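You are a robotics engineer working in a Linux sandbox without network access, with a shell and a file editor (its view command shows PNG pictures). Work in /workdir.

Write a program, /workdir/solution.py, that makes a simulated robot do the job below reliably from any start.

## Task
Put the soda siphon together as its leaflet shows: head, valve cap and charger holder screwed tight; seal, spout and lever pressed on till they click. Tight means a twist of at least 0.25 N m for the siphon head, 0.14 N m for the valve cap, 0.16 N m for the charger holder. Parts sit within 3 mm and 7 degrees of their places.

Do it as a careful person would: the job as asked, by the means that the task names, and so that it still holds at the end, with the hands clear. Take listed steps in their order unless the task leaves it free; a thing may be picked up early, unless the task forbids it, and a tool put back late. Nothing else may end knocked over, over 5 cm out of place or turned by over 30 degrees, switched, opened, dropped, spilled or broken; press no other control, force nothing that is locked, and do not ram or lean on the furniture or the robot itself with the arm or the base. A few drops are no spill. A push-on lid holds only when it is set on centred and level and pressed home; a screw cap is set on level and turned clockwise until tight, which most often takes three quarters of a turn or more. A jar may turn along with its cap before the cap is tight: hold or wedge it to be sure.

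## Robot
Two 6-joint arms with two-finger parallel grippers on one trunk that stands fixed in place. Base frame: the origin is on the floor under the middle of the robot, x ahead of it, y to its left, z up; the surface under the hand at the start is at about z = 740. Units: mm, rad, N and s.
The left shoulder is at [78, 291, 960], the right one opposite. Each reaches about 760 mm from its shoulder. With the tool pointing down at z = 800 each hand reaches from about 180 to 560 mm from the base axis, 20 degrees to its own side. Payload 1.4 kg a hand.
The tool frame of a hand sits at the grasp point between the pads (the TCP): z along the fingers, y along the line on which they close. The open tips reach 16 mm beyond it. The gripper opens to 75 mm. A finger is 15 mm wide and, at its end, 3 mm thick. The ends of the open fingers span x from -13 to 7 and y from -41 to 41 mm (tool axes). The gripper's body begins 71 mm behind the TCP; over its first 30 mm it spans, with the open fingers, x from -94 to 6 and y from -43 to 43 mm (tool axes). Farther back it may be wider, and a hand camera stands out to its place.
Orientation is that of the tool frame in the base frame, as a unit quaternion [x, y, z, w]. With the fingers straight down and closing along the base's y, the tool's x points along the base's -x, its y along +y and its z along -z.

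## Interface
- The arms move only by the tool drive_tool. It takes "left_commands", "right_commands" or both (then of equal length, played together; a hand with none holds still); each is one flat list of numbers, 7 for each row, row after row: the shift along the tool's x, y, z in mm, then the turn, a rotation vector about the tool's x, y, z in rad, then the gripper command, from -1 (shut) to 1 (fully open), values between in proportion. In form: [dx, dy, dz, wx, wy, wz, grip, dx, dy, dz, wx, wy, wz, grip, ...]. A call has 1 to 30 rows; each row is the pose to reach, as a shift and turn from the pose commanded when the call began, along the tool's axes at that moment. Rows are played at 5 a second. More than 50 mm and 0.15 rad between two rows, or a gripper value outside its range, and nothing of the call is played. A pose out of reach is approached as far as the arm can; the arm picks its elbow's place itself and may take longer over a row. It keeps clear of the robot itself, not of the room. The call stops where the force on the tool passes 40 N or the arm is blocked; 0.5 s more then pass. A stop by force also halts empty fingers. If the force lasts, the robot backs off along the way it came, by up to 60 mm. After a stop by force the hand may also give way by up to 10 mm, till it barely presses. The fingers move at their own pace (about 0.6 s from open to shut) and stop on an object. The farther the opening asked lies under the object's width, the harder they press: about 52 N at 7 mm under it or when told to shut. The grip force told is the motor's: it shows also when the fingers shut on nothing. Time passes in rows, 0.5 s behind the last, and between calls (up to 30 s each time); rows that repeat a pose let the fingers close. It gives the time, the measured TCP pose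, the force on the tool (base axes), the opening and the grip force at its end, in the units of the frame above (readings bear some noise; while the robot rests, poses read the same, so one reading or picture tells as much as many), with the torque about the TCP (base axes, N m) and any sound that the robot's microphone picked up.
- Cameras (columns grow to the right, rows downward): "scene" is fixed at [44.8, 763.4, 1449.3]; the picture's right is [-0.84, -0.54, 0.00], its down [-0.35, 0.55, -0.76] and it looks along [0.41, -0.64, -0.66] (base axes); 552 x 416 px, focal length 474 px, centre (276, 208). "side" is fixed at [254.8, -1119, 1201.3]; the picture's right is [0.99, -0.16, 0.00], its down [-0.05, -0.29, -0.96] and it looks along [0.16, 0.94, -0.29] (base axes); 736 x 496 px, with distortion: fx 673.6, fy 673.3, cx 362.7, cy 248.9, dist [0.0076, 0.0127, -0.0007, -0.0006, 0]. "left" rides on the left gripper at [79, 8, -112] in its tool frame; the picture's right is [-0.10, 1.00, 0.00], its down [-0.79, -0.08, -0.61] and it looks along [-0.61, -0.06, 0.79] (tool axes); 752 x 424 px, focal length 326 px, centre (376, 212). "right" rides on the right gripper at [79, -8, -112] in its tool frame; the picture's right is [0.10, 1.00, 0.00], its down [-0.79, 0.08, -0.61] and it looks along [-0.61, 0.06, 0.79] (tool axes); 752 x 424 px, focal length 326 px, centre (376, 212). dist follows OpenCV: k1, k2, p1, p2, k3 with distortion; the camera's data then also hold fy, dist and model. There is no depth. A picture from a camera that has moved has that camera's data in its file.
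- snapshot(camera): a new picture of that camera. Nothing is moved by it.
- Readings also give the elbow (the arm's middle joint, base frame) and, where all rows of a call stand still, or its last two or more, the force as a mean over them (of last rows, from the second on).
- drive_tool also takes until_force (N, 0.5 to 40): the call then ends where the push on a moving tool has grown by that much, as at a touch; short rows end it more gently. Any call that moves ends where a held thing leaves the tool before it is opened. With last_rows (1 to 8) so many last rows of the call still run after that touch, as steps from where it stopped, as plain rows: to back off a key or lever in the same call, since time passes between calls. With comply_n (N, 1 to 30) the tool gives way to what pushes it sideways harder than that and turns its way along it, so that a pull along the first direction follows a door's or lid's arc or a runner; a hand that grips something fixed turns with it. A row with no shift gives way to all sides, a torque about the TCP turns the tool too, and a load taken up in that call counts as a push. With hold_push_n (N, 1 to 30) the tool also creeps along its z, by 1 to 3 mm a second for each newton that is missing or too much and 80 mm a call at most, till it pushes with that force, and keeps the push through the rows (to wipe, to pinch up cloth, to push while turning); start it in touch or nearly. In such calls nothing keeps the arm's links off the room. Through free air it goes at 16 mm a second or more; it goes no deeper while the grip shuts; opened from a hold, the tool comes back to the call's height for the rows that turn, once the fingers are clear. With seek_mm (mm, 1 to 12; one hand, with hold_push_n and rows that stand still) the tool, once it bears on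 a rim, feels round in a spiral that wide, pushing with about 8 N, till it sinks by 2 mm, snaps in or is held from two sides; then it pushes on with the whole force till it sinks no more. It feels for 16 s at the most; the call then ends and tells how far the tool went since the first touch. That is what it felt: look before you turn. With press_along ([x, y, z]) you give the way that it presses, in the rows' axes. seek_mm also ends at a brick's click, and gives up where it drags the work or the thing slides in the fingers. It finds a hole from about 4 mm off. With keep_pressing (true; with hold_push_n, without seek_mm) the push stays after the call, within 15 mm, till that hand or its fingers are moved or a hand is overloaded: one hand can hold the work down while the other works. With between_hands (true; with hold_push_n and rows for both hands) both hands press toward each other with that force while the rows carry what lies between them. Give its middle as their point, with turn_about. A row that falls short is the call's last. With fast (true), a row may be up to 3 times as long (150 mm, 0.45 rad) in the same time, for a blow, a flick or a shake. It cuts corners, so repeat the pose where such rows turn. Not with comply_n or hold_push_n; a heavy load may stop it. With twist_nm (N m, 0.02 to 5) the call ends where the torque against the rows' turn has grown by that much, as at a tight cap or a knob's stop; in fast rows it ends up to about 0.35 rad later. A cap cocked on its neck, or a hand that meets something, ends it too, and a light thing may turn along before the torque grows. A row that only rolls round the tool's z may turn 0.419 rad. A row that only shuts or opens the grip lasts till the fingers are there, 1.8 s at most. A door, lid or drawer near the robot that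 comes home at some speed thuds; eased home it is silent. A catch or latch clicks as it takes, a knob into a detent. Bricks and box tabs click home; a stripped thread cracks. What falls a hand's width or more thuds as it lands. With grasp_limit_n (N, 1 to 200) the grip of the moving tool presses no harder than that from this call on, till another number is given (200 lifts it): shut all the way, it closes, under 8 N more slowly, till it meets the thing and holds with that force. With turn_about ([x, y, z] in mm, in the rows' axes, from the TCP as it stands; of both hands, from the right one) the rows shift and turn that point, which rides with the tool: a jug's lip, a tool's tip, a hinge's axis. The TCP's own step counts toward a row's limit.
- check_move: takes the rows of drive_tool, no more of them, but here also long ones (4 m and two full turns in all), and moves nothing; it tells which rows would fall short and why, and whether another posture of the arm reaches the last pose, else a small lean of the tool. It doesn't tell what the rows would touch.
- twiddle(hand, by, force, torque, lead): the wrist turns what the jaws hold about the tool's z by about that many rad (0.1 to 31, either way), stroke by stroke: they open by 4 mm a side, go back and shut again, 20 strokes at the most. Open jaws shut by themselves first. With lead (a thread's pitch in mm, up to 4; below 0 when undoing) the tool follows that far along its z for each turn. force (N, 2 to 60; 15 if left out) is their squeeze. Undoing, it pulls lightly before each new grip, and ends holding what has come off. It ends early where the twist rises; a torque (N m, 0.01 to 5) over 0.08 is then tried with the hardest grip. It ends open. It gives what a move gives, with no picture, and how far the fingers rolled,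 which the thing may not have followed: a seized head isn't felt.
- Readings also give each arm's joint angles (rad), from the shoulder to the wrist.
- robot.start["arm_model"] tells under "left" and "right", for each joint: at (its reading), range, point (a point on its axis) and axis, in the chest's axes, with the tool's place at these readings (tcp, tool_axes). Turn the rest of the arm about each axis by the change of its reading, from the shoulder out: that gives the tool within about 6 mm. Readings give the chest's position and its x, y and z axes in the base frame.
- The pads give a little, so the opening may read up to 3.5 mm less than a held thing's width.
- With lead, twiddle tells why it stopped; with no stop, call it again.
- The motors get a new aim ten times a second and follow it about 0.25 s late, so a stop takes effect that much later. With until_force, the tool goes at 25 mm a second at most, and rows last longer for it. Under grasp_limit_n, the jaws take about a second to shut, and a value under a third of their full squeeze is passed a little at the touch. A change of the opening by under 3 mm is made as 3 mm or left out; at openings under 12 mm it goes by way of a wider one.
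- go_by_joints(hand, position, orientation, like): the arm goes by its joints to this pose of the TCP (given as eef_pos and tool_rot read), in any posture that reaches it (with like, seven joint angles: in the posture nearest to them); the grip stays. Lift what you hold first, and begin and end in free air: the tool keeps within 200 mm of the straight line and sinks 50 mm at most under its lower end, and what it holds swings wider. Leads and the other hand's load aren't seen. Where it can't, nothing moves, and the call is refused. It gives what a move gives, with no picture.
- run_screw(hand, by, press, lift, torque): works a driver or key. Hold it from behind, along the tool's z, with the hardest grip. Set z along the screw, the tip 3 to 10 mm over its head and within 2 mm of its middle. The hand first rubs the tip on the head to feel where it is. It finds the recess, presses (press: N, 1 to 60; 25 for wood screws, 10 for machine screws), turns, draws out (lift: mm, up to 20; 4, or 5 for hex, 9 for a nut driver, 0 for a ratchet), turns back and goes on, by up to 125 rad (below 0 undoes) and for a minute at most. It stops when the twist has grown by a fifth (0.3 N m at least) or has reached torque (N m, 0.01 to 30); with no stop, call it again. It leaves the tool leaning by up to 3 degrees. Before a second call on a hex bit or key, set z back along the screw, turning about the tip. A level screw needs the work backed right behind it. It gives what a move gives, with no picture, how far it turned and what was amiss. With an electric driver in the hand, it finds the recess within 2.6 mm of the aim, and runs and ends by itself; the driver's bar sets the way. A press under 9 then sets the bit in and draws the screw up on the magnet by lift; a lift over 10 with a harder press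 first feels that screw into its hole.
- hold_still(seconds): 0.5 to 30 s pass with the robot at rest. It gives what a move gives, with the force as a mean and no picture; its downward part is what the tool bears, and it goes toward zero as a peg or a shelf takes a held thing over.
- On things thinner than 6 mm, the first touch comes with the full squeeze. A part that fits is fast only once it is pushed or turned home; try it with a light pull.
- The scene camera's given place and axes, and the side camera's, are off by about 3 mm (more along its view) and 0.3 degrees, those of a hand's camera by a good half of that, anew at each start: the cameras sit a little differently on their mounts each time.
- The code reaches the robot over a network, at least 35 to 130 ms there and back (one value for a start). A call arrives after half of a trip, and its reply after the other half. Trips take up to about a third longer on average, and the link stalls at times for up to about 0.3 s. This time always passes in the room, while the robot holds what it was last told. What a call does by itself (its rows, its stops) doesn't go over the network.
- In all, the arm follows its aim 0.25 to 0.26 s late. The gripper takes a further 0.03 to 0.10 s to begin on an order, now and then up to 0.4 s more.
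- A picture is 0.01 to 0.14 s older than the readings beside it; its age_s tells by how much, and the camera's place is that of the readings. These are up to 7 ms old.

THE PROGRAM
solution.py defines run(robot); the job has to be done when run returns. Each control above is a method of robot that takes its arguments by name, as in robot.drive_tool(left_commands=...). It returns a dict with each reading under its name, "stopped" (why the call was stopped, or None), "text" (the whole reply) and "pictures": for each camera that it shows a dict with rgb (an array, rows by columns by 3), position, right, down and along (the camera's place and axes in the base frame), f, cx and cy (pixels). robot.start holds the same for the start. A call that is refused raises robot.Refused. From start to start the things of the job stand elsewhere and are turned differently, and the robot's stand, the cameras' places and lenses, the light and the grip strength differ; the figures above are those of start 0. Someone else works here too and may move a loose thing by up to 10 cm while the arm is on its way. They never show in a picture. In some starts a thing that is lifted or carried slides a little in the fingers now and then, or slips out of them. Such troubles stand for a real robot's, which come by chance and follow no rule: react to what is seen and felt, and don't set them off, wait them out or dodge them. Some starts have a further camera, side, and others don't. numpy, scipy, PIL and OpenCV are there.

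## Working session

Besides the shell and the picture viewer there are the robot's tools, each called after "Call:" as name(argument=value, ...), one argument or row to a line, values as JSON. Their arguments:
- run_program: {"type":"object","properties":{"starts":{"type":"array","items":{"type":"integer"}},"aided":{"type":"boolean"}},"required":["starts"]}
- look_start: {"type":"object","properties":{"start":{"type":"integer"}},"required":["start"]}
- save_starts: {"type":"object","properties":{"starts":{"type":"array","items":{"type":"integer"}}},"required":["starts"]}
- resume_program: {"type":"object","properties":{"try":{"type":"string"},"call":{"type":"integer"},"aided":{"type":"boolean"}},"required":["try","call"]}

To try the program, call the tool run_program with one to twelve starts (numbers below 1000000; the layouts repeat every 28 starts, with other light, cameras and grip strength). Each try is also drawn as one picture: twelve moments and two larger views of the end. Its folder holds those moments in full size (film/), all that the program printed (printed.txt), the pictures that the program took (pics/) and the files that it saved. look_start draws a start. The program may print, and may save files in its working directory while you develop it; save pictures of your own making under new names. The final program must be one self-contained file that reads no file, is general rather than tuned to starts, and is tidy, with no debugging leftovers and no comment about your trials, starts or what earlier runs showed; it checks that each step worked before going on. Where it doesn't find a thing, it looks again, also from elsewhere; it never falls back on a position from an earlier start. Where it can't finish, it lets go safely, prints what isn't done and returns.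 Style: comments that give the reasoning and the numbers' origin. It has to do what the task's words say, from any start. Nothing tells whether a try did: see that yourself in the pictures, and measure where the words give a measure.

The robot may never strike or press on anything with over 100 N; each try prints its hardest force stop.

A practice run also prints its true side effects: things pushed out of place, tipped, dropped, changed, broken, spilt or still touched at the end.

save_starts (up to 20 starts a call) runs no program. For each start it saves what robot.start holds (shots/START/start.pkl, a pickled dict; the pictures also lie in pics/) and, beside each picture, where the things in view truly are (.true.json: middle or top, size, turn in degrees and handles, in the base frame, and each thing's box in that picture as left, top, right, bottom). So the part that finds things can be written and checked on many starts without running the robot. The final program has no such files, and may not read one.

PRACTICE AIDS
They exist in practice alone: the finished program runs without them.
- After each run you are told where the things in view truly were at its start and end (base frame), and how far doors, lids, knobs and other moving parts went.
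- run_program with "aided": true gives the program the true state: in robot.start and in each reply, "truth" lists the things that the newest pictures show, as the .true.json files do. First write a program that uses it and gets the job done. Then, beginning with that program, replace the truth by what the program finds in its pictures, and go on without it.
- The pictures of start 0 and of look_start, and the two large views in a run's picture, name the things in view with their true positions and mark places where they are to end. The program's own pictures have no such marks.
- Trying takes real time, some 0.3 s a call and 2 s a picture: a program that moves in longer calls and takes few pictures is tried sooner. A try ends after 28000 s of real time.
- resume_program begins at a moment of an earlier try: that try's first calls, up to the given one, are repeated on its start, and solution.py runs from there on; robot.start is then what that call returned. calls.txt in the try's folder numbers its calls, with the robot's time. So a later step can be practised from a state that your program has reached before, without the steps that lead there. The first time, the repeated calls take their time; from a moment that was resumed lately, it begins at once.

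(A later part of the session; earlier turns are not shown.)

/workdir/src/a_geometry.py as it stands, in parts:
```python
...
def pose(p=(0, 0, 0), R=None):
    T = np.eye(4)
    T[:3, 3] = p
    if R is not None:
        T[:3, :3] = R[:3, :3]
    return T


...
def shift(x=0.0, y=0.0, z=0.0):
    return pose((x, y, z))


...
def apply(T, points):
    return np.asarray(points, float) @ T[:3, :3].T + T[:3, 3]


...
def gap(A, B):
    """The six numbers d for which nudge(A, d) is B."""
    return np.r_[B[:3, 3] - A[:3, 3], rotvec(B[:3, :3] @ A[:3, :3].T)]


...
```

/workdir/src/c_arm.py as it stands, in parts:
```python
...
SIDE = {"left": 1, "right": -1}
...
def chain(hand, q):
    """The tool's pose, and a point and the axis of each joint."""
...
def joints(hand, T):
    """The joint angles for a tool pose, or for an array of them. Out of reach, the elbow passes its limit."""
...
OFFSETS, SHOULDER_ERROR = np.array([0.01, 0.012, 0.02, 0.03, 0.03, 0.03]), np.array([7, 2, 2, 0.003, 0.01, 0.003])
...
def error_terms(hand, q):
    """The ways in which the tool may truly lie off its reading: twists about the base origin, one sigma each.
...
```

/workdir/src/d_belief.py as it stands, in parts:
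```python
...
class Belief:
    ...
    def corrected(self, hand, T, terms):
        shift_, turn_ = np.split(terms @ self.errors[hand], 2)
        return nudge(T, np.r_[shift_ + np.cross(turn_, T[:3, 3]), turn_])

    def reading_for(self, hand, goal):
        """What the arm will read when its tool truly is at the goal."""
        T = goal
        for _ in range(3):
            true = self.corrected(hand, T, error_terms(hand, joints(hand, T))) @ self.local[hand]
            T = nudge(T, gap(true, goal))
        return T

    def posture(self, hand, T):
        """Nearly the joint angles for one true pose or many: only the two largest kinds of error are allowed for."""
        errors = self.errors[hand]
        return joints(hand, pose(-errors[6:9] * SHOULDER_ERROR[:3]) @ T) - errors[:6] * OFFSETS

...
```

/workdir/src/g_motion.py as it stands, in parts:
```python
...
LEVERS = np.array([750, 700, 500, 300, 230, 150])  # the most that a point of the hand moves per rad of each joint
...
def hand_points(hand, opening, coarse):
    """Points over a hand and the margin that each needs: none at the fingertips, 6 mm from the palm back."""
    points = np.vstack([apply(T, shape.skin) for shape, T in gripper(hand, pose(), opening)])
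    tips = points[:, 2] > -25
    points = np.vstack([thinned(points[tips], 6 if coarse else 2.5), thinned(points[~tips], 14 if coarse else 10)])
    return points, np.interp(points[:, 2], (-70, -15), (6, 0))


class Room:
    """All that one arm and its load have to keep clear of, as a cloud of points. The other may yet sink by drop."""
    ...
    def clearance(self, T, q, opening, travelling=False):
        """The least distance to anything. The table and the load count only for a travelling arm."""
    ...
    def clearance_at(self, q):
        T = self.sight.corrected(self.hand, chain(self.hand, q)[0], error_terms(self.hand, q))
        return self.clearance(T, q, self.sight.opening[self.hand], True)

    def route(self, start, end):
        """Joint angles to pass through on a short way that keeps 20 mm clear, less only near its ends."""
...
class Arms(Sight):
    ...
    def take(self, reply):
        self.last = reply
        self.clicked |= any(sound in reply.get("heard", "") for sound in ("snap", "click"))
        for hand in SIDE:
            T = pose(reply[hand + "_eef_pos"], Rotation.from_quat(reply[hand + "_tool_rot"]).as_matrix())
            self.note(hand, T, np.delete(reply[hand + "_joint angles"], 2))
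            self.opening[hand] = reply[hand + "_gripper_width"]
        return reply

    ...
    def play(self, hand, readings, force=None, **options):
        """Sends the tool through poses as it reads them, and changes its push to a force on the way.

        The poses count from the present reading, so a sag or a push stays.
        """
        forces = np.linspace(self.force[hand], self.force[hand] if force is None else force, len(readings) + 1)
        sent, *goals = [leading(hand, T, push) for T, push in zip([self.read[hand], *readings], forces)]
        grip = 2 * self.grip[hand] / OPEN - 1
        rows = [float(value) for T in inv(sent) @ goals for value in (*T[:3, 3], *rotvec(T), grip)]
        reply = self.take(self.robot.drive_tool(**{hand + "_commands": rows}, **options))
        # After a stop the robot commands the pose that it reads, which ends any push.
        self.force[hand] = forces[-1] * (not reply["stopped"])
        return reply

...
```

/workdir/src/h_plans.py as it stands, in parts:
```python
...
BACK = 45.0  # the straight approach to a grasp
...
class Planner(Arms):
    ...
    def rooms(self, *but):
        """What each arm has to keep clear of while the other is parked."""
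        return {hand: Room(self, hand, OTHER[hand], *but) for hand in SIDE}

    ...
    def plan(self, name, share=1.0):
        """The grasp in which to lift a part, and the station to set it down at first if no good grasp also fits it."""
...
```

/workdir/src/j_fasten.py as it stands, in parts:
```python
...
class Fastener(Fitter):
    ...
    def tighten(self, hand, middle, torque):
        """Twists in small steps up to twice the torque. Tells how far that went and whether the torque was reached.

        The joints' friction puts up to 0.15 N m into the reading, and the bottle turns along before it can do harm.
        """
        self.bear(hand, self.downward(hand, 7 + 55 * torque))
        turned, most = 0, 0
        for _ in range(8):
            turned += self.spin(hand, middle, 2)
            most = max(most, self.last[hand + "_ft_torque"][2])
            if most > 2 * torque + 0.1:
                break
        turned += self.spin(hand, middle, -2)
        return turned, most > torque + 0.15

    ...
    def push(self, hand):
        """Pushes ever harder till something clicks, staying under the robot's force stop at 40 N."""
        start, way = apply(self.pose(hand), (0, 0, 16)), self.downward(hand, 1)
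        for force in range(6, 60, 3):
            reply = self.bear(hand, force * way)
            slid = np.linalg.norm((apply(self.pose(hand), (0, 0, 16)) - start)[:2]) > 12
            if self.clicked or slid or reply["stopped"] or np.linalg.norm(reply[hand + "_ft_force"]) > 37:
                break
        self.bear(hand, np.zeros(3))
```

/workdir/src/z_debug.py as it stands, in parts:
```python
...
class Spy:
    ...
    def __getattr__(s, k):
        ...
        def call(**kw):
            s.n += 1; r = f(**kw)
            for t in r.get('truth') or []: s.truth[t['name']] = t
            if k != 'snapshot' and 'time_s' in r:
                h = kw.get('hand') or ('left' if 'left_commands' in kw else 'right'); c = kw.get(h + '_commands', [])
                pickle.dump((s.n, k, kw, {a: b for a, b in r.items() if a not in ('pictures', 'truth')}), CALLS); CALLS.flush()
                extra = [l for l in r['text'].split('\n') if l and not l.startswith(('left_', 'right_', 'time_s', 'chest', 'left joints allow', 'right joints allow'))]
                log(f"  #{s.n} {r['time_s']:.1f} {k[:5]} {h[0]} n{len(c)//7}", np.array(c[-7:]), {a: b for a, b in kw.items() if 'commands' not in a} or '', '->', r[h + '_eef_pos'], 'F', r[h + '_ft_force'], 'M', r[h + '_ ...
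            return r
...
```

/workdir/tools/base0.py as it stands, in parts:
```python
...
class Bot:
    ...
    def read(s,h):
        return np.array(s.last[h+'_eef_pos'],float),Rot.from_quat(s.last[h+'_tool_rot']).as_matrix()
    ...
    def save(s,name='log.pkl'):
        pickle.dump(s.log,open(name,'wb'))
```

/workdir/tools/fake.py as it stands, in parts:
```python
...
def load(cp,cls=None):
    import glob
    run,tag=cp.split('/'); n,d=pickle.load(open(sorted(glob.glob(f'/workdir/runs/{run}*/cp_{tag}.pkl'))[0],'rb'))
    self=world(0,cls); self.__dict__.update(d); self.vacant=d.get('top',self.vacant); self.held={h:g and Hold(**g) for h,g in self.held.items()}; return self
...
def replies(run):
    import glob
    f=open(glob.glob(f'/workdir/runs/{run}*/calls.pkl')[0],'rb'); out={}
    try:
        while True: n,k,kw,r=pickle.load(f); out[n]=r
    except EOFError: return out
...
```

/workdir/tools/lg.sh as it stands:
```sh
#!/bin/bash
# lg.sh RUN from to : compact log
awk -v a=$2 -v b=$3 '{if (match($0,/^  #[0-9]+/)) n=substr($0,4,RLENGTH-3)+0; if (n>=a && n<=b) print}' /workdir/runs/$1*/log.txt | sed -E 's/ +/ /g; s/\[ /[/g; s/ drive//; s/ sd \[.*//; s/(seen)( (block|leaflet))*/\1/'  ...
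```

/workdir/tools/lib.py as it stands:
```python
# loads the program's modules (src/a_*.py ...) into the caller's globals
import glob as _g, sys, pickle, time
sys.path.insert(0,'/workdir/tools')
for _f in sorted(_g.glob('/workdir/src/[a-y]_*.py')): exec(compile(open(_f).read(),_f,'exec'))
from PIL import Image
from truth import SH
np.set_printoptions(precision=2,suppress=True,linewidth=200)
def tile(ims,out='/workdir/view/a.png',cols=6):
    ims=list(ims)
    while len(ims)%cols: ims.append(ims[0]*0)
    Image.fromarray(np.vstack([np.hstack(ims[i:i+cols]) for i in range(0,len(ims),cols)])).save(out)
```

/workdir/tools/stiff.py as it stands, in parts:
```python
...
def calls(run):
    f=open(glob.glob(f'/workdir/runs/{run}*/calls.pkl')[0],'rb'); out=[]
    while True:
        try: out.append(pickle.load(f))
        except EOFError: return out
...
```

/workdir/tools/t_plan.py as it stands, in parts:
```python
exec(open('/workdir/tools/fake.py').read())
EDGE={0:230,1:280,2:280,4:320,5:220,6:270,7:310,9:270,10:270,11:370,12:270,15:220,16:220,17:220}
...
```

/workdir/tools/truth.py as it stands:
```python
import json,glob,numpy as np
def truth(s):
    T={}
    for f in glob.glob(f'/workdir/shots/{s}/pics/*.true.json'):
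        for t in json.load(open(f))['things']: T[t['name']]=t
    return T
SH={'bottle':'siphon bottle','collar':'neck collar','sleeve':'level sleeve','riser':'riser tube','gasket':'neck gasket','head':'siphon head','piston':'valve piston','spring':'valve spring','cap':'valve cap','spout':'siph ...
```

```bash
cd /workdir; cat > /tmp/q1.py <<'EOF'
exec(open('/workdir/tools/fake.py').read())
for run,ns in (('045_start2890',range(1344,1351)),('045_start2891',range(1146,1153)),('045_start2892',(667,668,669))):
    R=replies(run)
    for n in ns:
        if n in R:
            r=R[n]; print(run[-4:],n,[ (h[0],np.round(r[h+'_joint angles'],2).tolist()) for h in SIDE])
EOF
OPENBLAS_NUM_THREADS=1 python /tmp/q1.py
```

```text
2890 1344 [('l', [-0.46, -0.01, 0.0, 1.63, 1.29, 1.61, 0.05]), ('r', [0.87, -0.56, 0.0, 2.75, -0.51, 1.94, 0.0])]
2890 1345 [('l', [-0.46, -0.01, 0.0, 1.63, 1.29, 1.61, 0.05]), ('r', [1.07, -0.96, 0.0, 2.57, 0.09, 2.14, 0.03])]
2890 1346 [('l', [-0.46, -0.01, 0.0, 1.63, 1.29, 1.61, 0.05]), ('r', [1.16, -1.07, 0.0, 1.8, 0.25, 2.36, -0.63])]
2890 1347 [('l', [-0.46, -0.01, 0.0, 1.63, 1.29, 1.61, 0.05]), ('r', [1.43, -1.09, 0.0, 1.72, 0.58, 2.34, -1.0])]
2890 1348 [('l', [-0.46, -0.01, 0.0, 1.63, 1.29, 1.61, 0.05]), ('r', [2.11, -1.11, 0.0, 1.48, 1.5, 2.21, -1.99])]
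2890 1349 [('l', [-0.46, -0.01, 0.0, 1.63, 1.29, 1.61, 0.05]), ('r', [2.14, -1.12, 0.0, 1.49, 1.52, 2.21, -2.05])]
2890 1350 [('l', [-0.46, -0.01, 0.0, 1.63, 1.29, 1.61, 0.05]), ('r', [2.15, -1.09, 0.0, 1.45, 1.52, 2.21, -2.05])]
2891 1146 [('l', [0.73, 0.85, 0.0, 1.45, 0.92, 1.59, -0.34]), ('r', [-0.48, -0.0, 0.0, 1.61, 1.25, 1.59, -0.02])]
2891 1148 [('l', [0.73, 0.81, 0.0, 0.65, 1.4, 1.59, -0.33]), ('r', [-0.48, -0.0, 0.0, 1.62, 1.25, 1.59, -0.02])]
2891 1149 [('l', [0.72, 0.87, 0.0, 0.55, 1.36, 1.59, -0.33]), ('r', [-0.48, -0.0, 0.0, 1.62, 1.25, 1.59, -0.02])]
2891 1150 [('l', [0.72, 0.87, 0.0, 0.54, 1.36, 1.59, -0.33]), ('r', [-0.48, -0.0, 0.0, 1.62, 1.25, 1.59, -0.02])]
2891 1151 [('l', [0.52, 0.74, 0.0, 0.68, 1.4, 1.61, -0.3]), ('r', [-0.48, -0.0, 0.0, 1.62, 1.25, 1.59, -0.02])]
2891 1152 [('l', [0.54, 0.76, 0.0, 0.64, 1.39, 1.62, -0.27]), ('r', [-0.48, -0.0, 0.0, 1.62, 1.25, 1.59, -0.02])]
2892 667 [('l', [-0.55, -0.08, 0.0, 1.68, 1.26, 1.53, 0.01]), ('r', [0.26, 0.29, 0.0, 1.12, 1.49, 1.52, -0.32])]
2892 668 [('l', [-0.55, -0.08, 0.0, 1.68, 1.26, 1.53, 0.01]), ('r', [-0.53, -0.16, 0.0, 2.62, 0.69, 1.25, -1.56])]
2892 669 [('l', [-0.55, -0.08, 0.0, 1.68, 1.26, 1.53, 0.01]), ('r', [-0.53, -0.16, 0.0, 2.62, 0.69, 1.25, -1.56])]
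```

```bash
cd /workdir; ls runs/045_start2891/film | tr '\n' ' '; bash tools/lg.sh 045_start2891 1152 1175 200; cat runs/045_start2891/printed.txt | head -30
```

```text
00_0s.png 01_57s.png 02_130s.png 03_213s.png 04_339s.png 05_467s.png 06_730s.png 07_961s.png 08_1181s.png 09_1452s.png 10_1710s.png 11_2041s.png  #1152 1661.8 l n28 [-187.35 -176.82 72.2 0. 0. 0. -1. ] -> [479.2, 71.9, 1012.0] F [-8.5, 5.3, -8.7] M [-0.65, -1.02, -0.03] w 29.1 29.2 ['left hand out of reach, approached as far as the arm can: ro
!! inspect the left arm was held back
!! seek the left arm was held back
!! recover the left arm was held back
>> back_off
 #1153 1663.0 l n3 [0. 0. 0. 0. 0. 0. -1.] -> [479.2, 71.8, 1012.1] F [-8.6, 5.8, -7.4] M [-0.62, -0.98, -0.02] w 29.1 29.8 
>> recover
>> seek bottle
>> inspect bottle
 #1154 1667.8 l n21 [346.93 150.92 -120.9 -0.28 0.07 -1.25 -1. ] -> [295.7, 451.4, 1076.6] F [4.2, 1.8, 2.9] M [0.0, 0.04, 0.01] w 29.1 29.3 
 #1155 1669.0 l n9 [10.46 42.81 -58.6 0. 0. 0. -1. ] -> [292.3, 463.1, 1094.6] F [-0.3, -1.6, -2.9] M [0.16, -0.25, 0.03] w 29.1 29.2 ['left hand out of reach, approached as far as the arm can: row 3 
!! inspect the left arm was held back
!! seek the left arm was held back
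!! recover the left arm was held back
>> back_off
 #1156 1670.1 l n3 [0. 0. 0. 0. 0. 0. -1.] -> [292.4, 463.1, 1094.7] F [0.5, -0.7, -3.1] M [0.15, -0.22, 0.04] w 29.1 29.3 
>> recover
>> seek bottle
>> inspect bottle
 #1157 1671.5 l n4 [1.76 -44.85 57.06 0.13 -0.04 -0.04 -1. ] -> [312.8, 431.3, 1033.2] F [2.3, 2.4, 2.4] M [0.03, 0.03, -0.03] w 29.1 29.3 
 #1158 1675.1 r n14 [39.69 282.96 -11.73 -0.39 -0.16 -0.36 1. ] -> [403.0, -167.7, 1023.7] F [1.8, 0.3, 2.1] M [-0.11, 0.04, -0.02] w 75.0 0.0 
 #1159 1678.2 r n13 [118.85 234.64 -20.61 -0.43 0.05 -0.22 1. ] -> [286.8, 65.8, 1031.7] F [-0.5, -2.0, -0.6] M [-0.06, 0.0, 0.05] w 75.0 0.1 
 #1160 look r seen blo sea cap | cap rel [-88.24 224.78 55.72 46.22 26.39]
 #1161 1682.0 r n13 [-96.2 -55.44 50.86 -0.26 -0.09 -0.79 1. ] -> [408.8, 65.7, 1016.7] F [4.3, 1.5, 2.0] M [-0.04, 0.11, 0.0] w 75.0 0.1 
 #1162 1685.2 r n13 [-15.78 -121.59 8.4 -0.06 -0.24 -0.76 1. ] -> [529.2, 39.3, 1011.0] F [-4.8, -1.4, -1.4] M [-0.05, 0.0, -0.04] w 75.0 0.1 
 #1163 look r seen | cap rel [-88.31 224.69 55.76 46.26 26.4 ]
 #1160 look r seen HEAD blo BOTTLE sea cap | cap rel [-89.04 223.73 56.64 46.29 26.29]
 #1163 look r seen HEAD BOTTLE | cap rel [-89.17 223.71 56.75 46.33 26.3 ]
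CHECKPOINT 1163_mount_cap 1163
>> mount cap
>> set_down cap
 #1164 1710.0 r n19 [124.81 67.33 -292.59 0.52 0.63 1.09 1. ] -> [494.4, -280.7, 1011.5] F [3.8, -0.6, 2.0] M [-0.01, 0.01, 0.08] w 75.0 0.2 
 #1165 1714.1 r n18 [179.13 -27.91 -158.38 0.5 0.35 0.95 1. ] -> [311.6, -439.6, 1028.6] F [-0.7, 0.7, -1.4] M [-0.02, -0.04, -0.01] w 75.0 0.0 
 #1166 1718.8 l n16 [-9.06 -255.21 82.64 0.13 0.15 1.14 -1. ] -> [466.1, 220.3, 964.6] F [-7.7, 1.6, -3.4] M [-0.06, -0.02, 0.04] w 29.1 29.0 
 #1167 1722.3 l n15 [-85.88 -246.31 110.52 0.05 0.11 0.95 -1. ] -> [405.2, -35.0, 843.4] F [5.4, -5.2, -0.8] M [-0.18, -0.16, 0.02] w 29.1 29.5 
 #1168 1723.7 l n4 [3.99 -6.43 58.38 0.02 0.03 0. -1. ] -> [392.7, -19.1, 786.4] F [4.8, -5.9, -0.9] M [0.01, 0.04, 0.0] w 29.1 29.5 
 #1169 look l seen sea CAP | cap rel [12.31 -181.94 -181.87 -0.07 -57.2 ]
 #1170 1725.9 l n6 [-10.49 9.92 19.01 -0.04 -0.06 -0. -1. ] -> [404.7, -29.4, 768.4] F [-4.9, 5.6, 1.0] M [-0.01, -0.02, 0.05] w 29.1 29.2 
 #1171 1727.7 l n6 [-0.38 -0.34 7.08 0. 0. 0. -1. ] -> [403.7, -28.9, 761.5] F [-4.1, 6.0, 0.9] M [0.01, 0.03, 0.0] w 29.1 29.7 
 #1172 1729.0 l n3 [0. 0. 0. 0. 0. 0. 0.23] -> [404.2, -28.7, 761.6] F [-4.6, 4.4, 0.7] M [0.03, 0.01, 0.03] w 46.0 0.0 
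 #1173 1730.6 l n5 [-3.59 1.4 -45.18 0. -0. 0. 0.23] -> [404.1, -33.6, 803.4] F [6.0, -6.7, -0.9] M [0.01, -0.03, 0.01] w 46.0 0.0 
 #1174 look l seen sea CAP lev 
>> orient cap
>> pick cap
 #1175 1732.6 l n4 [7.47 1.02 -7.15 -0.01 -0.15 0.01 1. ] -> [403.8, -26.6, 811.0] F [6.3, -5.5, -0.5] M [0.04, 0.02, 0.03] w 75.0 0.0 
Setback: the spring isn't where it was.
Setback: the cap doesn't go in.
Setback: the cap doesn't go in.
Setback: the left arm was held back.
Setback: the left arm was held back.
Setback: the left arm was held back.
Setback: the cap doesn't go in.
Setback: there is no clear way for the left arm.
Not done: cap, spout, seal, charger, holder, lever
time 2040.8 calls 1379
```

```bash
cd /workdir; cat > /tmp/q2.py <<'EOF'
exec(open('/workdir/tools/fake.py').read())
import glob
rows=[]
for d in sorted(glob.glob('/workdir/runs/04[25]*')):
    run=d.split('/')[-1]; R=replies(run); last={}
    for n,r in R.items():
        for h in SIDE:
            q=np.delete(r[h+'_joint angles'],2)
            if h in last and np.abs(q-last[h]).max()<0.02: continue
            last[h]=q
            if q[3]>1.3:
                T,p,a=chain(h,q); F=np.array(r[h+'_ft_force']); M=np.array(r[h+'_ft_torque'])
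                tau=np.cross(a,T[:3,3]-p)@F/1000+a@M
                rows.append((run[-4:],n,h[0],q,tau))
print(len(rows))
bad=[x for x in rows if abs(x[4][3])>0.7]
for x in bad[:40]: print(x[0],x[1],x[2],x[3].round(2),x[4].round(1))
print('2891 left ok:')
for x in [x for x in rows if x[0]=='2891' and x[2]=='l' and abs(x[4][3])<=0.7][:25]: print(x[0],x[1],x[2],x[3].round(2),x[4].round(1))
EOF
OPENBLAS_NUM_THREADS=1 python /tmp/q2.py
```

```text
1031
2818 5 l [0.24 0.18 1.4  1.31 1.63 0.25] [-0.   0.4  1.3  1.  -0.   0. ]
2818 9 l [0.44 0.45 1.17 1.49 1.58 1.82] [ 0.2  0.5  1.2  0.9  0.1 -0.2]
2818 12 l [ 0.04  0.42  1.22  1.49  1.57 -1.35] [-0.2  0.7  1.4  0.9 -0.1  0.2]
2818 24 r [0.45 0.45 1.18 1.49 1.58 1.83] [-0.1  0.5  1.3  1.1  0.2 -0.2]
2818 30 r [-0.27  0.04  1.77  1.38  1.37  1.29] [-0.2 -0.2 -1.1 -0.8 -0.   0.1]
2818 72 r [0.78 0.83 0.77 1.31 1.15 0.96] [-0.9 -0.8 -1.8 -1.8  0.1  0.2]
2818 73 r [0.6  0.54 0.97 1.46 1.59 0.37] [ 0.3  0.6  1.   0.8 -0.1 -0. ]
2818 106 l [-0.47  0.01  1.61  1.33  1.58  0.03] [ 0.3 -0.3 -1.  -0.7 -0.2  0.1]
2818 383 l [ 0.49  0.68  0.91  1.4   0.7  -1.33] [-0.7 -0.2 -0.8 -0.8  0.1 -0.1]
2818 412 l [-0.46  0.01  1.62  1.32  1.59  0.02] [-0.  -0.3 -1.3 -0.9  0.  -0.1]
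2818 582 l [-0.46  0.03  1.61  1.32  1.58  0.03] [ 0.4 -0.2 -1.3 -1.  -0.3  0.1]
2818 589 r [ 0.55  0.6   0.63  1.45  1.28 -1.22] [ 0.3  0.6  1.4  1.6 -0.1  0.3]
2818 590 r [ 0.59  0.5   1.09  1.46  1.29 -1.16] [ 0.2 -0.4 -1.  -0.9 -0.1 -0.2]
2818 591 r [ 0.59  0.49  1.1   1.43  1.3  -1.16] [ 0.1 -1.  -2.  -1.5 -0.1 -0.3]
2818 601 r [0.62 0.48 1.2  1.35 1.79 1.08] [ 0.1 -2.6 -1.1  0.8  0.2 -0.3]
2818 613 r [0.62 0.47 1.22 1.33 1.78 1.07] [ 0.  -5.1 -4.5 -0.9  0.1 -0. ]
2818 618 r [ 0.61  0.49  1.18  1.34  1.29 -1.15] [-0.   0.8  2.   1.5  0.   0.2]
2818 620 r [ 0.61  0.47  1.22  1.33  1.29 -1.16] [ 0.3  1.   1.5  0.9 -0.1  0.2]
2818 621 r [ 0.61  0.47  1.2   1.34  1.29 -1.16] [ 0.1  0.9  1.7  1.2 -0.1  0.2]
2818 630 r [ 0.61  0.47  1.22  1.32  1.29 -1.16] [ 0.4  0.6  1.4  1.1 -0.2  0.2]
2818 638 r [0.62 0.47 1.24 1.31 1.79 1.07] [-0.3 -4.1 -1.9  0.7  0.3 -0.3]
2818 642 r [ 0.61  0.46  1.23  1.32  1.28 -1.16] [ 0.3  0.7  1.6  1.2 -0.1  0.2]
2818 645 r [ 0.61  0.48  1.2   1.34  1.3  -1.15] [-0.6 -0.5 -1.6 -1.3  0.2 -0.2]
2818 648 r [0.61 0.46 1.24 1.31 1.77 1.08] [ 0.2 -3.6 -1.8  0.8  0.2 -0.3]
2818 652 r [ 0.61  0.48  1.21  1.33  1.29 -1.13] [ 0.5  1.4  1.9  1.  -0.1  0.2]
2818 655 r [ 0.61  0.48  1.22  1.33  1.29 -1.18] [-0.1 -0.1 -0.9 -0.9  0.  -0.2]
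2818 665 r [ 0.62  0.47  1.23  1.31  1.28 -1.15] [ 0.3  0.6  1.9  1.6 -0.1  0.3]
2818 686 r [ 0.61  0.49  1.2   1.37  1.27 -1.31] [ 0.  -0.5 -1.1 -0.8  0.  -0.1]
2818 687 r [ 0.61  0.48  1.22  1.32  1.29 -1.16] [ 0.2 -0.7 -1.4 -1.  -0.2 -0.2]
2818 729 r [ 0.59  0.56  0.77  1.46  1.33 -0.92] [-0.1 -1.1 -1.9 -1.7  0.  -0.2]
2818 794 r [0.61 0.42 0.84 1.47 1.56 0.03] [-0.2 -0.5 -1.6 -1.6  0.1  0. ]
2818 851 r [ 0.61  0.31  1.05  1.41  1.55 -0.03] [-0.2 -0.2 -0.9 -0.9  0.1 -0. ]
2818 876 r [ 0.61  0.29  1.05  1.44  1.55 -0.04] [ 0.3 -0.7 -1.6 -1.3 -0.1  0. ]
2818 877 r [ 0.55  0.44  1.14  1.41  1.22 -1.19] [0.2 0.9 1.6 1.2 0.  0.2]
2818 880 r [ 0.57  0.44  1.23  1.32  1.21 -1.19] [-0.4 -0.4 -1.2 -1.   0.2 -0.2]
2818 890 r [ 0.58  0.43  1.24  1.31  1.22 -1.15] [0.1 0.8 1.7 1.3 0.1 0.2]
2818 891 r [ 0.58  0.44  1.24  1.31  1.22 -1.18] [ 0.4  0.5  1.5  1.3 -0.1  0.2]
2818 903 r [ 0.57  0.44  1.23  1.32  1.22 -1.17] [0.1 1.  1.9 1.3 0.1 0.2]
2818 916 r [ 0.57  0.45  1.22  1.32  1.21 -1.17] [ 0.5  0.9  2.2  1.7 -0.1  0.3]
2818 917 r [ 0.57  0.44  1.25  1.31  1.21 -1.17] [-0.5 -0.5 -1.4 -1.1  0.1 -0.2]
2891 left ok:
2891 3 l [0.37 0.12 1.58 1.46 1.56 0.37] [-0.2  0.  -0.4 -0.4  0.1 -0. ]
2891 12 l [ 0.03  0.42  1.21  1.47  1.58 -1.36] [ 0.   0.7  1.   0.3 -0.3  0.1]
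2891 14 l [-0.14  0.22  1.48  1.49  1.48  0.04] [ 0.1  0.2  0.3 -0.   0.  -0.1]
2891 15 l [-0.27  0.04  1.76  1.4   1.37  1.29] [-0.3 -0.1 -0.9 -0.6 -0.   0.1]
2891 72 l [0.19 0.26 1.37 1.42 1.53 1.4 ] [ 0.3  0.3  0.1 -0.1 -0.1 -0. ]
2891 119 l [0.31 0.32 1.09 1.47 1.56 0.11] [-0.   0.8  0.8  0.2  0.   0. ]
2891 402 l [-0.69 -0.14  2.24  1.48  0.42  0.44] [ 0.4 -0.2  0.3  0.1  0.1 -0.1]
2891 403 l [-0.18  0.1   1.63  1.48  1.09  0.89] [ 0.5  0.4  1.4  0.7  0.4 -0.2]
2891 1136 l [ 0.75  0.74  0.98  1.44  1.57 -0.33] [-0.2 -0.2 -0.5 -0.6  0.   0. ]
2891 1155 l [-0.55  0.04  1.31  1.5   1.66 -0.08] [ 0.3  0.3  0.6  0.  -0.2  0.1]
```

```bash
cd /workdir; rm -f view/a.png; python -c "
from PIL import Image
import glob
fs=['runs/045_start2891/film/10_1710s.png']+sorted(glob.glob('shots/7/pics/*side.png'))+sorted(glob.glob('shots/7/pics/*scene.png'))
ims=[Image.open(f).convert('RGB') for f in fs]; print([i.size for i in ims])
ims=[i.resize((int(i.width*420/i.height),420)) for i in ims]
W=sum(i.width for i in ims); o=Image.new('RGB',(W,420)); x=0
for i in ims: o.paste(i,(x,0)); x+=i.width
o.save('view/a.png')"; bash tools/lg.sh 045_start2891 1133 1140 170
```

```text
[(640, 400), (736, 496), (552, 416)]
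 #1133 1628.6 r n12 [-18. -186.4 -173.5 0.35 -0.29 -0.26 0.23] -> [315.8, -438.3, 1030.8] F [2.1, -1.5, 2.5] M [0.06, 0.0, -0.01] w 46.0 0.1 
 #1134 1631.9 l n9 [-96.96 -1.04 -125. -0. -0.32 0.01 1. ] -> [369.6, 462.8, 1184.9] F [-3.3, -1.7, -5.3] M [0.0, -0.08, -0.02] w 74.5 0.1 
 #1135 1635.1 l n13 [101.37 -229.22 89.04 0.31 0.34 0.76 1. ] -> [455.4, 244.2, 1059.2] F [-7.3, 0.4, -5.0] M [-0.02, -0.16, 0.06] w 74.5 0.0 
 #1136 1638.2 l n13 [47.59 -223.97 96.55 0.14 0.31 0.74 1. ] -> [365.8, 36.9, 938.0] F [1.2, -0.6, -0.3] M [-0.2, -0.17, 0.05] w 74.5 0.1 
 #1137 1640.2 l n7 [11.01 3.09 133.96 0.01 0.06 -0. 1. ] -> [350.3, 61.2, 806.5] F [-1.7, 1.0, 1.3] M [0.0, 0.04, 0.05] w 74.5 0.1 
 #1138 1641.5 l n3 [-15.56 4.41 0.34 -0.02 -0.04 0. 1. ] -> [360.7, 50.0, 803.0] F [0.9, 0.5, 0.5] M [-0.01, 0.0, 0.02] w 74.5 0.0 
 #1139 look l seen CAP 
 #1140 1643.4 l n4 [3.68 0.13 26.27 0. -0.01 -0.02 0.23] -> [360.1, 54.1, 779.7] F [1.4, -2.2, 0.7] M [0.02, 0.02, -0.01] w 53.5 0.0 
```

View /workdir/view/a.png

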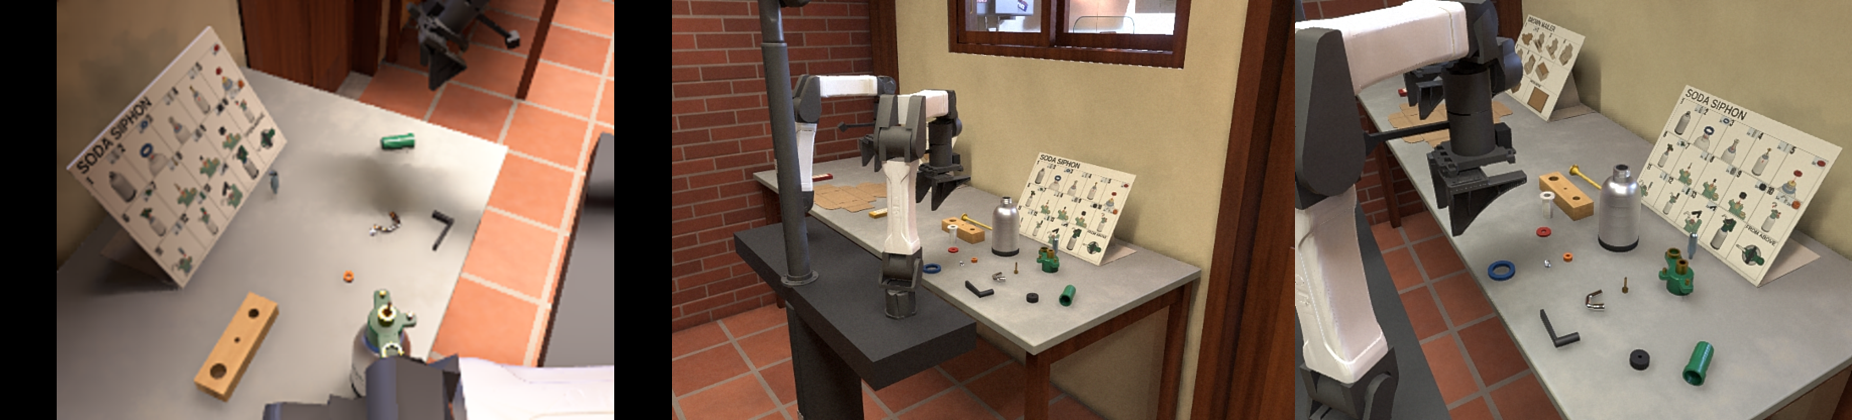

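```bash
cd /workdir; cat > /tmp/q3.py <<'EOF'
exec(open('/workdir/tools/fake.py').read())
import glob
w=load('045_start2891/1163_mount_cap'); R=replies('045_start2891')
print('left errors', (w.errors['left'][:6]*OFFSETS).round(3), w.errors['left'][6:12]*SHOULDER_ERROR)
print('bottle belief', w.pose('bottle')[:3,3])
for n in (1136,1148,1149,1151,1152,1155):
    w.take(R[n]); T=w.pose('left'); print(n, w.q['left'].round(2), 'true-ish', joints('left',T).round(2), 'gap', gap(w.read['left'],T).round(3), 'M', R[n]['left_ft_torque'])
# all cases of a wrist torque about joint 4 of more than 0.45 in long free moves
for d in sorted(glob.glob('/workdir/runs/04[25]*')):
    run=d.split('/')[-1]; f=open(d+'/calls.pkl','rb'); out=[]
    try:
        while True:
            n,k,kw,r=pickle.load(f); h='left' if 'left_commands' in kw else 'right'; c=np.array(kw.get(h+'_commands',[0]*7))[-7:]
            q=np.delete(r[h+'_joint angles'],2); T,p,a=chain(h,q); m=a[3]@np.array(r[h+'_ft_torque'])
            if np.linalg.norm(c[:3])>30 and abs(m)>0.4: out.append((n,h[0],round(q[2],2),round(q[3],2),round(m,1)))
    except EOFError: pass
    print(run[-4:],[tuple(float(x) if not isinstance(x,(str,int)) else x for x in o) for o in out[:7]])
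EOF
OPENBLAS_NUM_THREADS=1 python /tmp/q3.py; grep -m3 -n "'head'" runs/045_start2891/log.txt | tail -1 | cut -c1-200
```

```text
left errors [0.   0.   0.01 0.08 0.03 0.02] [-2.93  0.96 -0.25  0.   -0.01 -0.  ]
bottle belief [368.45 197.96 739.99]
1136 [ 0.75  0.74  0.98  1.44  1.57 -0.33] true-ish [ 0.75  0.73  1.03  1.5   1.61 -0.31] gap [-14.62  19.34   0.85   0.09   0.04   0.02] M [-0.2, -0.17, 0.05]
1148 [ 0.73  0.81  0.65  1.4   1.59 -0.33] true-ish [ 0.73  0.78  0.73  1.45  1.63 -0.31] gap [-16.21  19.56  -6.87   0.09   0.05   0.03] M [-0.5, -0.61, 0.0]
1149 [ 0.72  0.87  0.55  1.36  1.59 -0.33] true-ish [ 0.73  0.83  0.64  1.41  1.62 -0.31] gap [-16.34  19.54  -9.27   0.09   0.06   0.03] M [-0.87, -1.0, 0.04]
1151 [ 0.52  0.74  0.68  1.4   1.61 -0.3 ] true-ish [ 0.52  0.71  0.76  1.45  1.64 -0.27] gap [-20.2   15.15  -6.85   0.07   0.07   0.03] M [-0.53, -0.85, -0.04]
1152 [ 0.54  0.76  0.64  1.39  1.62 -0.27] true-ish [ 0.54  0.74  0.71  1.44  1.65 -0.25] gap [-19.9   15.56  -7.79   0.07   0.07   0.03] M [-0.65, -1.02, -0.03]
1155 [-0.55  0.04  1.31  1.5   1.66 -0.08] true-ish [-0.55  0.02  1.34  1.57  1.69 -0.07] gap [-22.79  -7.    -3.37  -0.02   0.08   0.03] M [0.16, -0.25, 0.03]
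2818 []
2819 []
2820 []
2821 []
2822 []
2824 []
2825 []
2861 []
2884 []
2886 []
2887 []
2888 []
2889 []
2890 [(788, 'r', 1.02, 1.55, 0.8)]
2891 [(12, 'l', 1.21, 1.47, -0.5), (1148, 'l', 0.65, 1.4, -0.8), (1149, 'l', 0.55, 1.36, -1.3), (1151, 'l', 0.68, 1.4, -1.0), (1152, 'l', 0.64, 1.39, -1.2)]
2892 []
2893 []
2894 []
322:<< release riser [-0.3 -0.2  0.7  0.3 -0.3] yaw 139.6 {'riser': ([393.0, 191.0, 846.0], [756.0, 935.0], 0, 156.0), 'head': ([654.0, -147.0, 771.0], [740.0, 802.0], 0, 66.0)}
```

```bash
cd /workdir; cat > /tmp/q4.py <<'EOF'
exec(open('/workdir/tools/fake.py').read())
w=load('045_start2890/784_mount_spring'); R=replies('045_start2890')
print('right errors', (w.errors['right'][:6]*OFFSETS).round(3), w.errors['right'][6:12]*SHOULDER_ERROR)
for m in ('bottle','head','piston','spring'): print(m, w.pose(m)[:3,3])
for n in (785,786,787,788,789):
    w.take(R[n]); T=w.pose('right'); print(n, w.q['right'].round(2), T[:3,3], T[:3,2], 'clear', Room(w,'right').clearance_at(w.q['right']), 'by reading', Room(w,'right').clearance_at(joints('right',w.read['right'])), joints('right',w.read['right']).round(2))
f=open('/workdir/runs/045_start2890/calls.pkl','rb')
while True:
    n,k,kw,r=pickle.load(f)
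    if n==788: break
w.take(R[787]); T0=w.read['right']; room=Room(w,'right')
for row in np.reshape(kw['right_commands'],(-1,7)):
    T=T0@pose(row[:3],Rotation.from_rotvec(row[3:6]).as_matrix()); q=joints('right',T); print(T[:3,3].round(0),q.round(2),round(room.clearance_at(q),1))
EOF
OPENBLAS_NUM_THREADS=1 python /tmp/q4.py; grep -n "<< release" runs/045_start2890/log.txt | cut -c1-220 | sed -n 5,8p
```

```text
right errors [-0.01  0.01  0.    0.03 -0.03  0.06] [-1.23 -3.37 -0.09 -0.   -0.02 -0.  ]
bottle [ 336.09 -120.93  740.1 ]
head [ 335.   -119.39  912.06]
piston [ 335.22 -120.05  952.44]
spring [395.19 -37.58 740.  ]
785 [ 0.59  0.08  1.55  1.14  1.58 -0.09] [ 330.37 -122.34 1024.96] [ 0.27  0.19 -0.95] clear 21.70724906851277 by reading 21.533207435159326 [ 0.59  0.08  1.55  1.14  1.58 -0.09]
786 [ 0.59  0.16  1.21  1.4   1.58 -0.09] [ 329.97 -122.16 1086.3 ] [ 0.27  0.19 -0.95] clear 50.0 by reading 50.0 [ 0.59  0.16  1.21  1.41  1.59 -0.09]
787 [ 0.82  0.5   1.12  1.42  1.85 -0.72] [ 363.86  -78.65 1008.66] [ 0.22 -0.13 -0.97] clear 23.989008560356847 by reading 24.026848050184665 [ 0.82  0.5   1.12  1.43  1.85 -0.71]
788 [ 1.03  0.79  1.02  1.55  2.23 -1.31] [380.33 -32.46 969.03] [ 0.39 -0.49 -0.78] clear 8.08753775539064 by reading 8.134749527206555 [ 1.03  0.79  1.02  1.55  2.23 -1.31]
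789 [ 0.97  0.68  1.09  1.48  2.12 -1.35] [384.15 -46.8  977.6 ] [ 0.33 -0.39 -0.86] clear 7.995475059669938 by reading 8.006403296734485 [ 0.97  0.68  1.1   1.48  2.12 -1.35]
[ 380.  -64. 1004.] [ 0.84  0.54  1.1   1.43  1.88 -0.79] 15.9
[382. -56. 996.] [ 0.87  0.58  1.09  1.43  1.91 -0.86] 8.0
[384. -49. 988.] [ 0.89  0.61  1.08  1.43  1.94 -0.92] 2.2
[385. -41. 981.] [ 0.91  0.65  1.07  1.43  1.97 -0.98] 0.5
[385. -34. 973.] [ 0.93  0.68  1.07  1.43  1.99 -1.04] 0.8
[386. -27. 967.] [ 0.95  0.71  1.06  1.43  2.01 -1.1 ] 1.8
[386. -21. 961.] [ 0.97  0.73  1.05  1.44  2.03 -1.14] 1.9
[386. -15. 955.] [ 0.98  0.75  1.04  1.44  2.05 -1.19] 3.2
[385. -10. 951.] [ 1.    0.77  1.04  1.44  2.07 -1.22] 6.1
[385.  -7. 947.] [ 1.01  0.79  1.03  1.44  2.08 -1.25] 8.5
[385.  -4. 944.] [ 1.01  0.8   1.03  1.44  2.09 -1.27] 10.3
[384.  -2. 943.] [ 1.02  0.81  1.03  1.44  2.09 -1.28] 11.5
[384.  -2. 942.] [ 1.02  0.81  1.03  1.44  2.09 -1.28] 11.9
[384.  -2. 942.] [ 1.02  0.81  1.03  1.44  2.09 -1.28] 11.9
722:<< release head [-0.6  1.3  8.8 -0.1 -0.2] yaw 121.5 {'head': ([331.0, -118.0, 951.0], [920.0, 982.0], 0, 126.0)}
917:<< release piston [ 0.2 -0.6  0.4  0.4  0.4] yaw -120.9 {'piston': ([344.0, -120.0, 969.0], [951.0, 987.0], 0, 46.0), 'head': ([334.0, -111.0, 942.0], [911.0, 973.0], 0, 95.0)}
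1038:<< release spring [-0.   0.  -0.  -0.1 -0.1] yaw 61.2 {'spring': ([353.0, -116.0, 965.0], [959.0, 972.0], 0, 129.0), 'head': ([345.0, -105.0, 942.0], [911.0, 973.0], 0, 81.0)}
1120:<< release cap [ 0.1  0.1  4.7  0.4 -0.2] yaw -47.4 {'cap': ([352.0, -116.0, 975.0], [967.0, 982.0], 0, 23.0), 'head': ([345.0, -105.0, 942.0], [911.0, 973.0], 0, 81.0)}
```

```bash
cd /workdir; cat > /tmp/q5.py <<'EOF'
exec(open('/workdir/tools/fake.py').read())
w=load('045_start2890/784_mount_spring'); R=replies('045_start2890'); w.take(R[785])
g,stop=w.plan('spring'); print(g.hand,g.cost,stop)
goal=w.pose('spring')@g.T@shift(z=-BACK); print(goal[:3,3],goal[:3,2]); end=joints(g.hand,w.reading_for(g.hand,goal)); room=Room(w,g.hand); print('end',end.round(2),room.clearance_at(end))
print('planned clear',[round(w.rooms()[g.hand].clearance(T,w.posture(g.hand,T),g.opening),1) for T in (w.pose('spring')@g.T,goal)])
path=room.route(joints(g.hand,w.read[g.hand]),end)
for a,b in zip(path,path[1:]): print(b.round(2),chain(g.hand,b)[0][:3,3].round(0),[round(room.clearance_at(a+(b-a)*s)) for s in np.linspace(0,1,15)], round(np.abs(b-end)@LEVERS))
EOF
OPENBLAS_NUM_THREADS=1 python /tmp/q5.py
```

```text
right 4.263291262028416 None
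[376.95 -15.86 796.63] [ 0.32 -0.38 -0.87]
end [ 1.02  0.97  1.31  1.    2.09 -1.28] 20.96044064465144
planned clear [np.float64(7.3), 14.0]
[ 0.59  0.16  1.22  1.4   1.58 -0.09] [ 342. -119. 1087.] [22, 26, 30, 34, 38, 43, 47, 50, 50, 50, 50, 50, 50, 50, 50] 1353
[ 1.02  0.81  1.03  1.44  2.09 -1.28] [384.  -2. 942.] [50, 50, 50, 49, 41, 36, 35, 36, 31, 27, 26, 27, 30, 33, 39] 385
[ 1.02  0.97  1.31  1.    2.09 -1.28] [384.  -2. 802.] [39, 40, 36, 34, 34, 33, 34, 34, 36, 40, 40, 36, 31, 26, 21] 0
```

```bash
cd /workdir; cat > /tmp/q6.py <<'EOF'
exec(open('/workdir/tools/fake.py').read())
w=load('045_start2890/784_mount_spring'); R=replies('045_start2890'); w.take(R[785])
q=np.array([0.91,0.65,1.07,1.43,1.97,-0.98])
def show():
    room=Room(w,'right'); T=w.corrected('right',chain('right',q)[0],error_terms('right',q)); pts,m=hand_points('right',75,True); P=apply(T,pts); d,i=room.tree.query(P); k=(d-m).argmin()
    print(room.clearance_at(q), pts[k], P[k], room.tree.data[i[k]], T[:3,3])
show(); w.take(R[787]); show()
a=np.array([0.59,0.16,1.22,1.4,1.58,-0.09]); b=np.array([1.02,0.81,1.03,1.44,2.09,-1.28]); room=Room(w,'right')
print([round(room.clearance_at(a+(b-a)*s)) for s in np.linspace(0,1,15)])
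w.plan('spring'); show()
EOF
OPENBLAS_NUM_THREADS=1 python /tmp/q6.py; grep -n "def apply" -A4 src/a_geometry.py; grep -n "def thinned" -A6 src/a_geometry.py
```

```text
27.35227132751608 [ 1.3 37.5 12.4] [343.74 -65.36 957.7 ] [343.64 -64.48 958.28] [375.66 -50.66 975.78]
1.056202510285026 [ 1.3 37.5 12.4] [343.74 -65.36 957.7 ] [343.64 -64.48 958.28] [375.66 -50.66 975.78]
[50, 50, 50, 50, 48, 41, 36, 26, 17, 8, 1, 1, 1, 4, 12]
1.056202510285026 [ 1.3 37.5 12.4] [343.74 -65.36 957.7 ] [343.64 -64.48 958.28] [375.66 -50.66 975.78]
59:def apply(T, points):
60-    return np.asarray(points, float) @ T[:3, :3].T + T[:3, 3]
61-
62-
63-def nudge(T, d):
227:def thinned(points, step):
228-    """One point of each cell of a grid."""
229-    return points[np.unique(np.floor(points / step), axis=0, return_index=True)[1]]
230-
231-
232-class Shape:
233-    def __init__(self, *solids, step=5.0):
```

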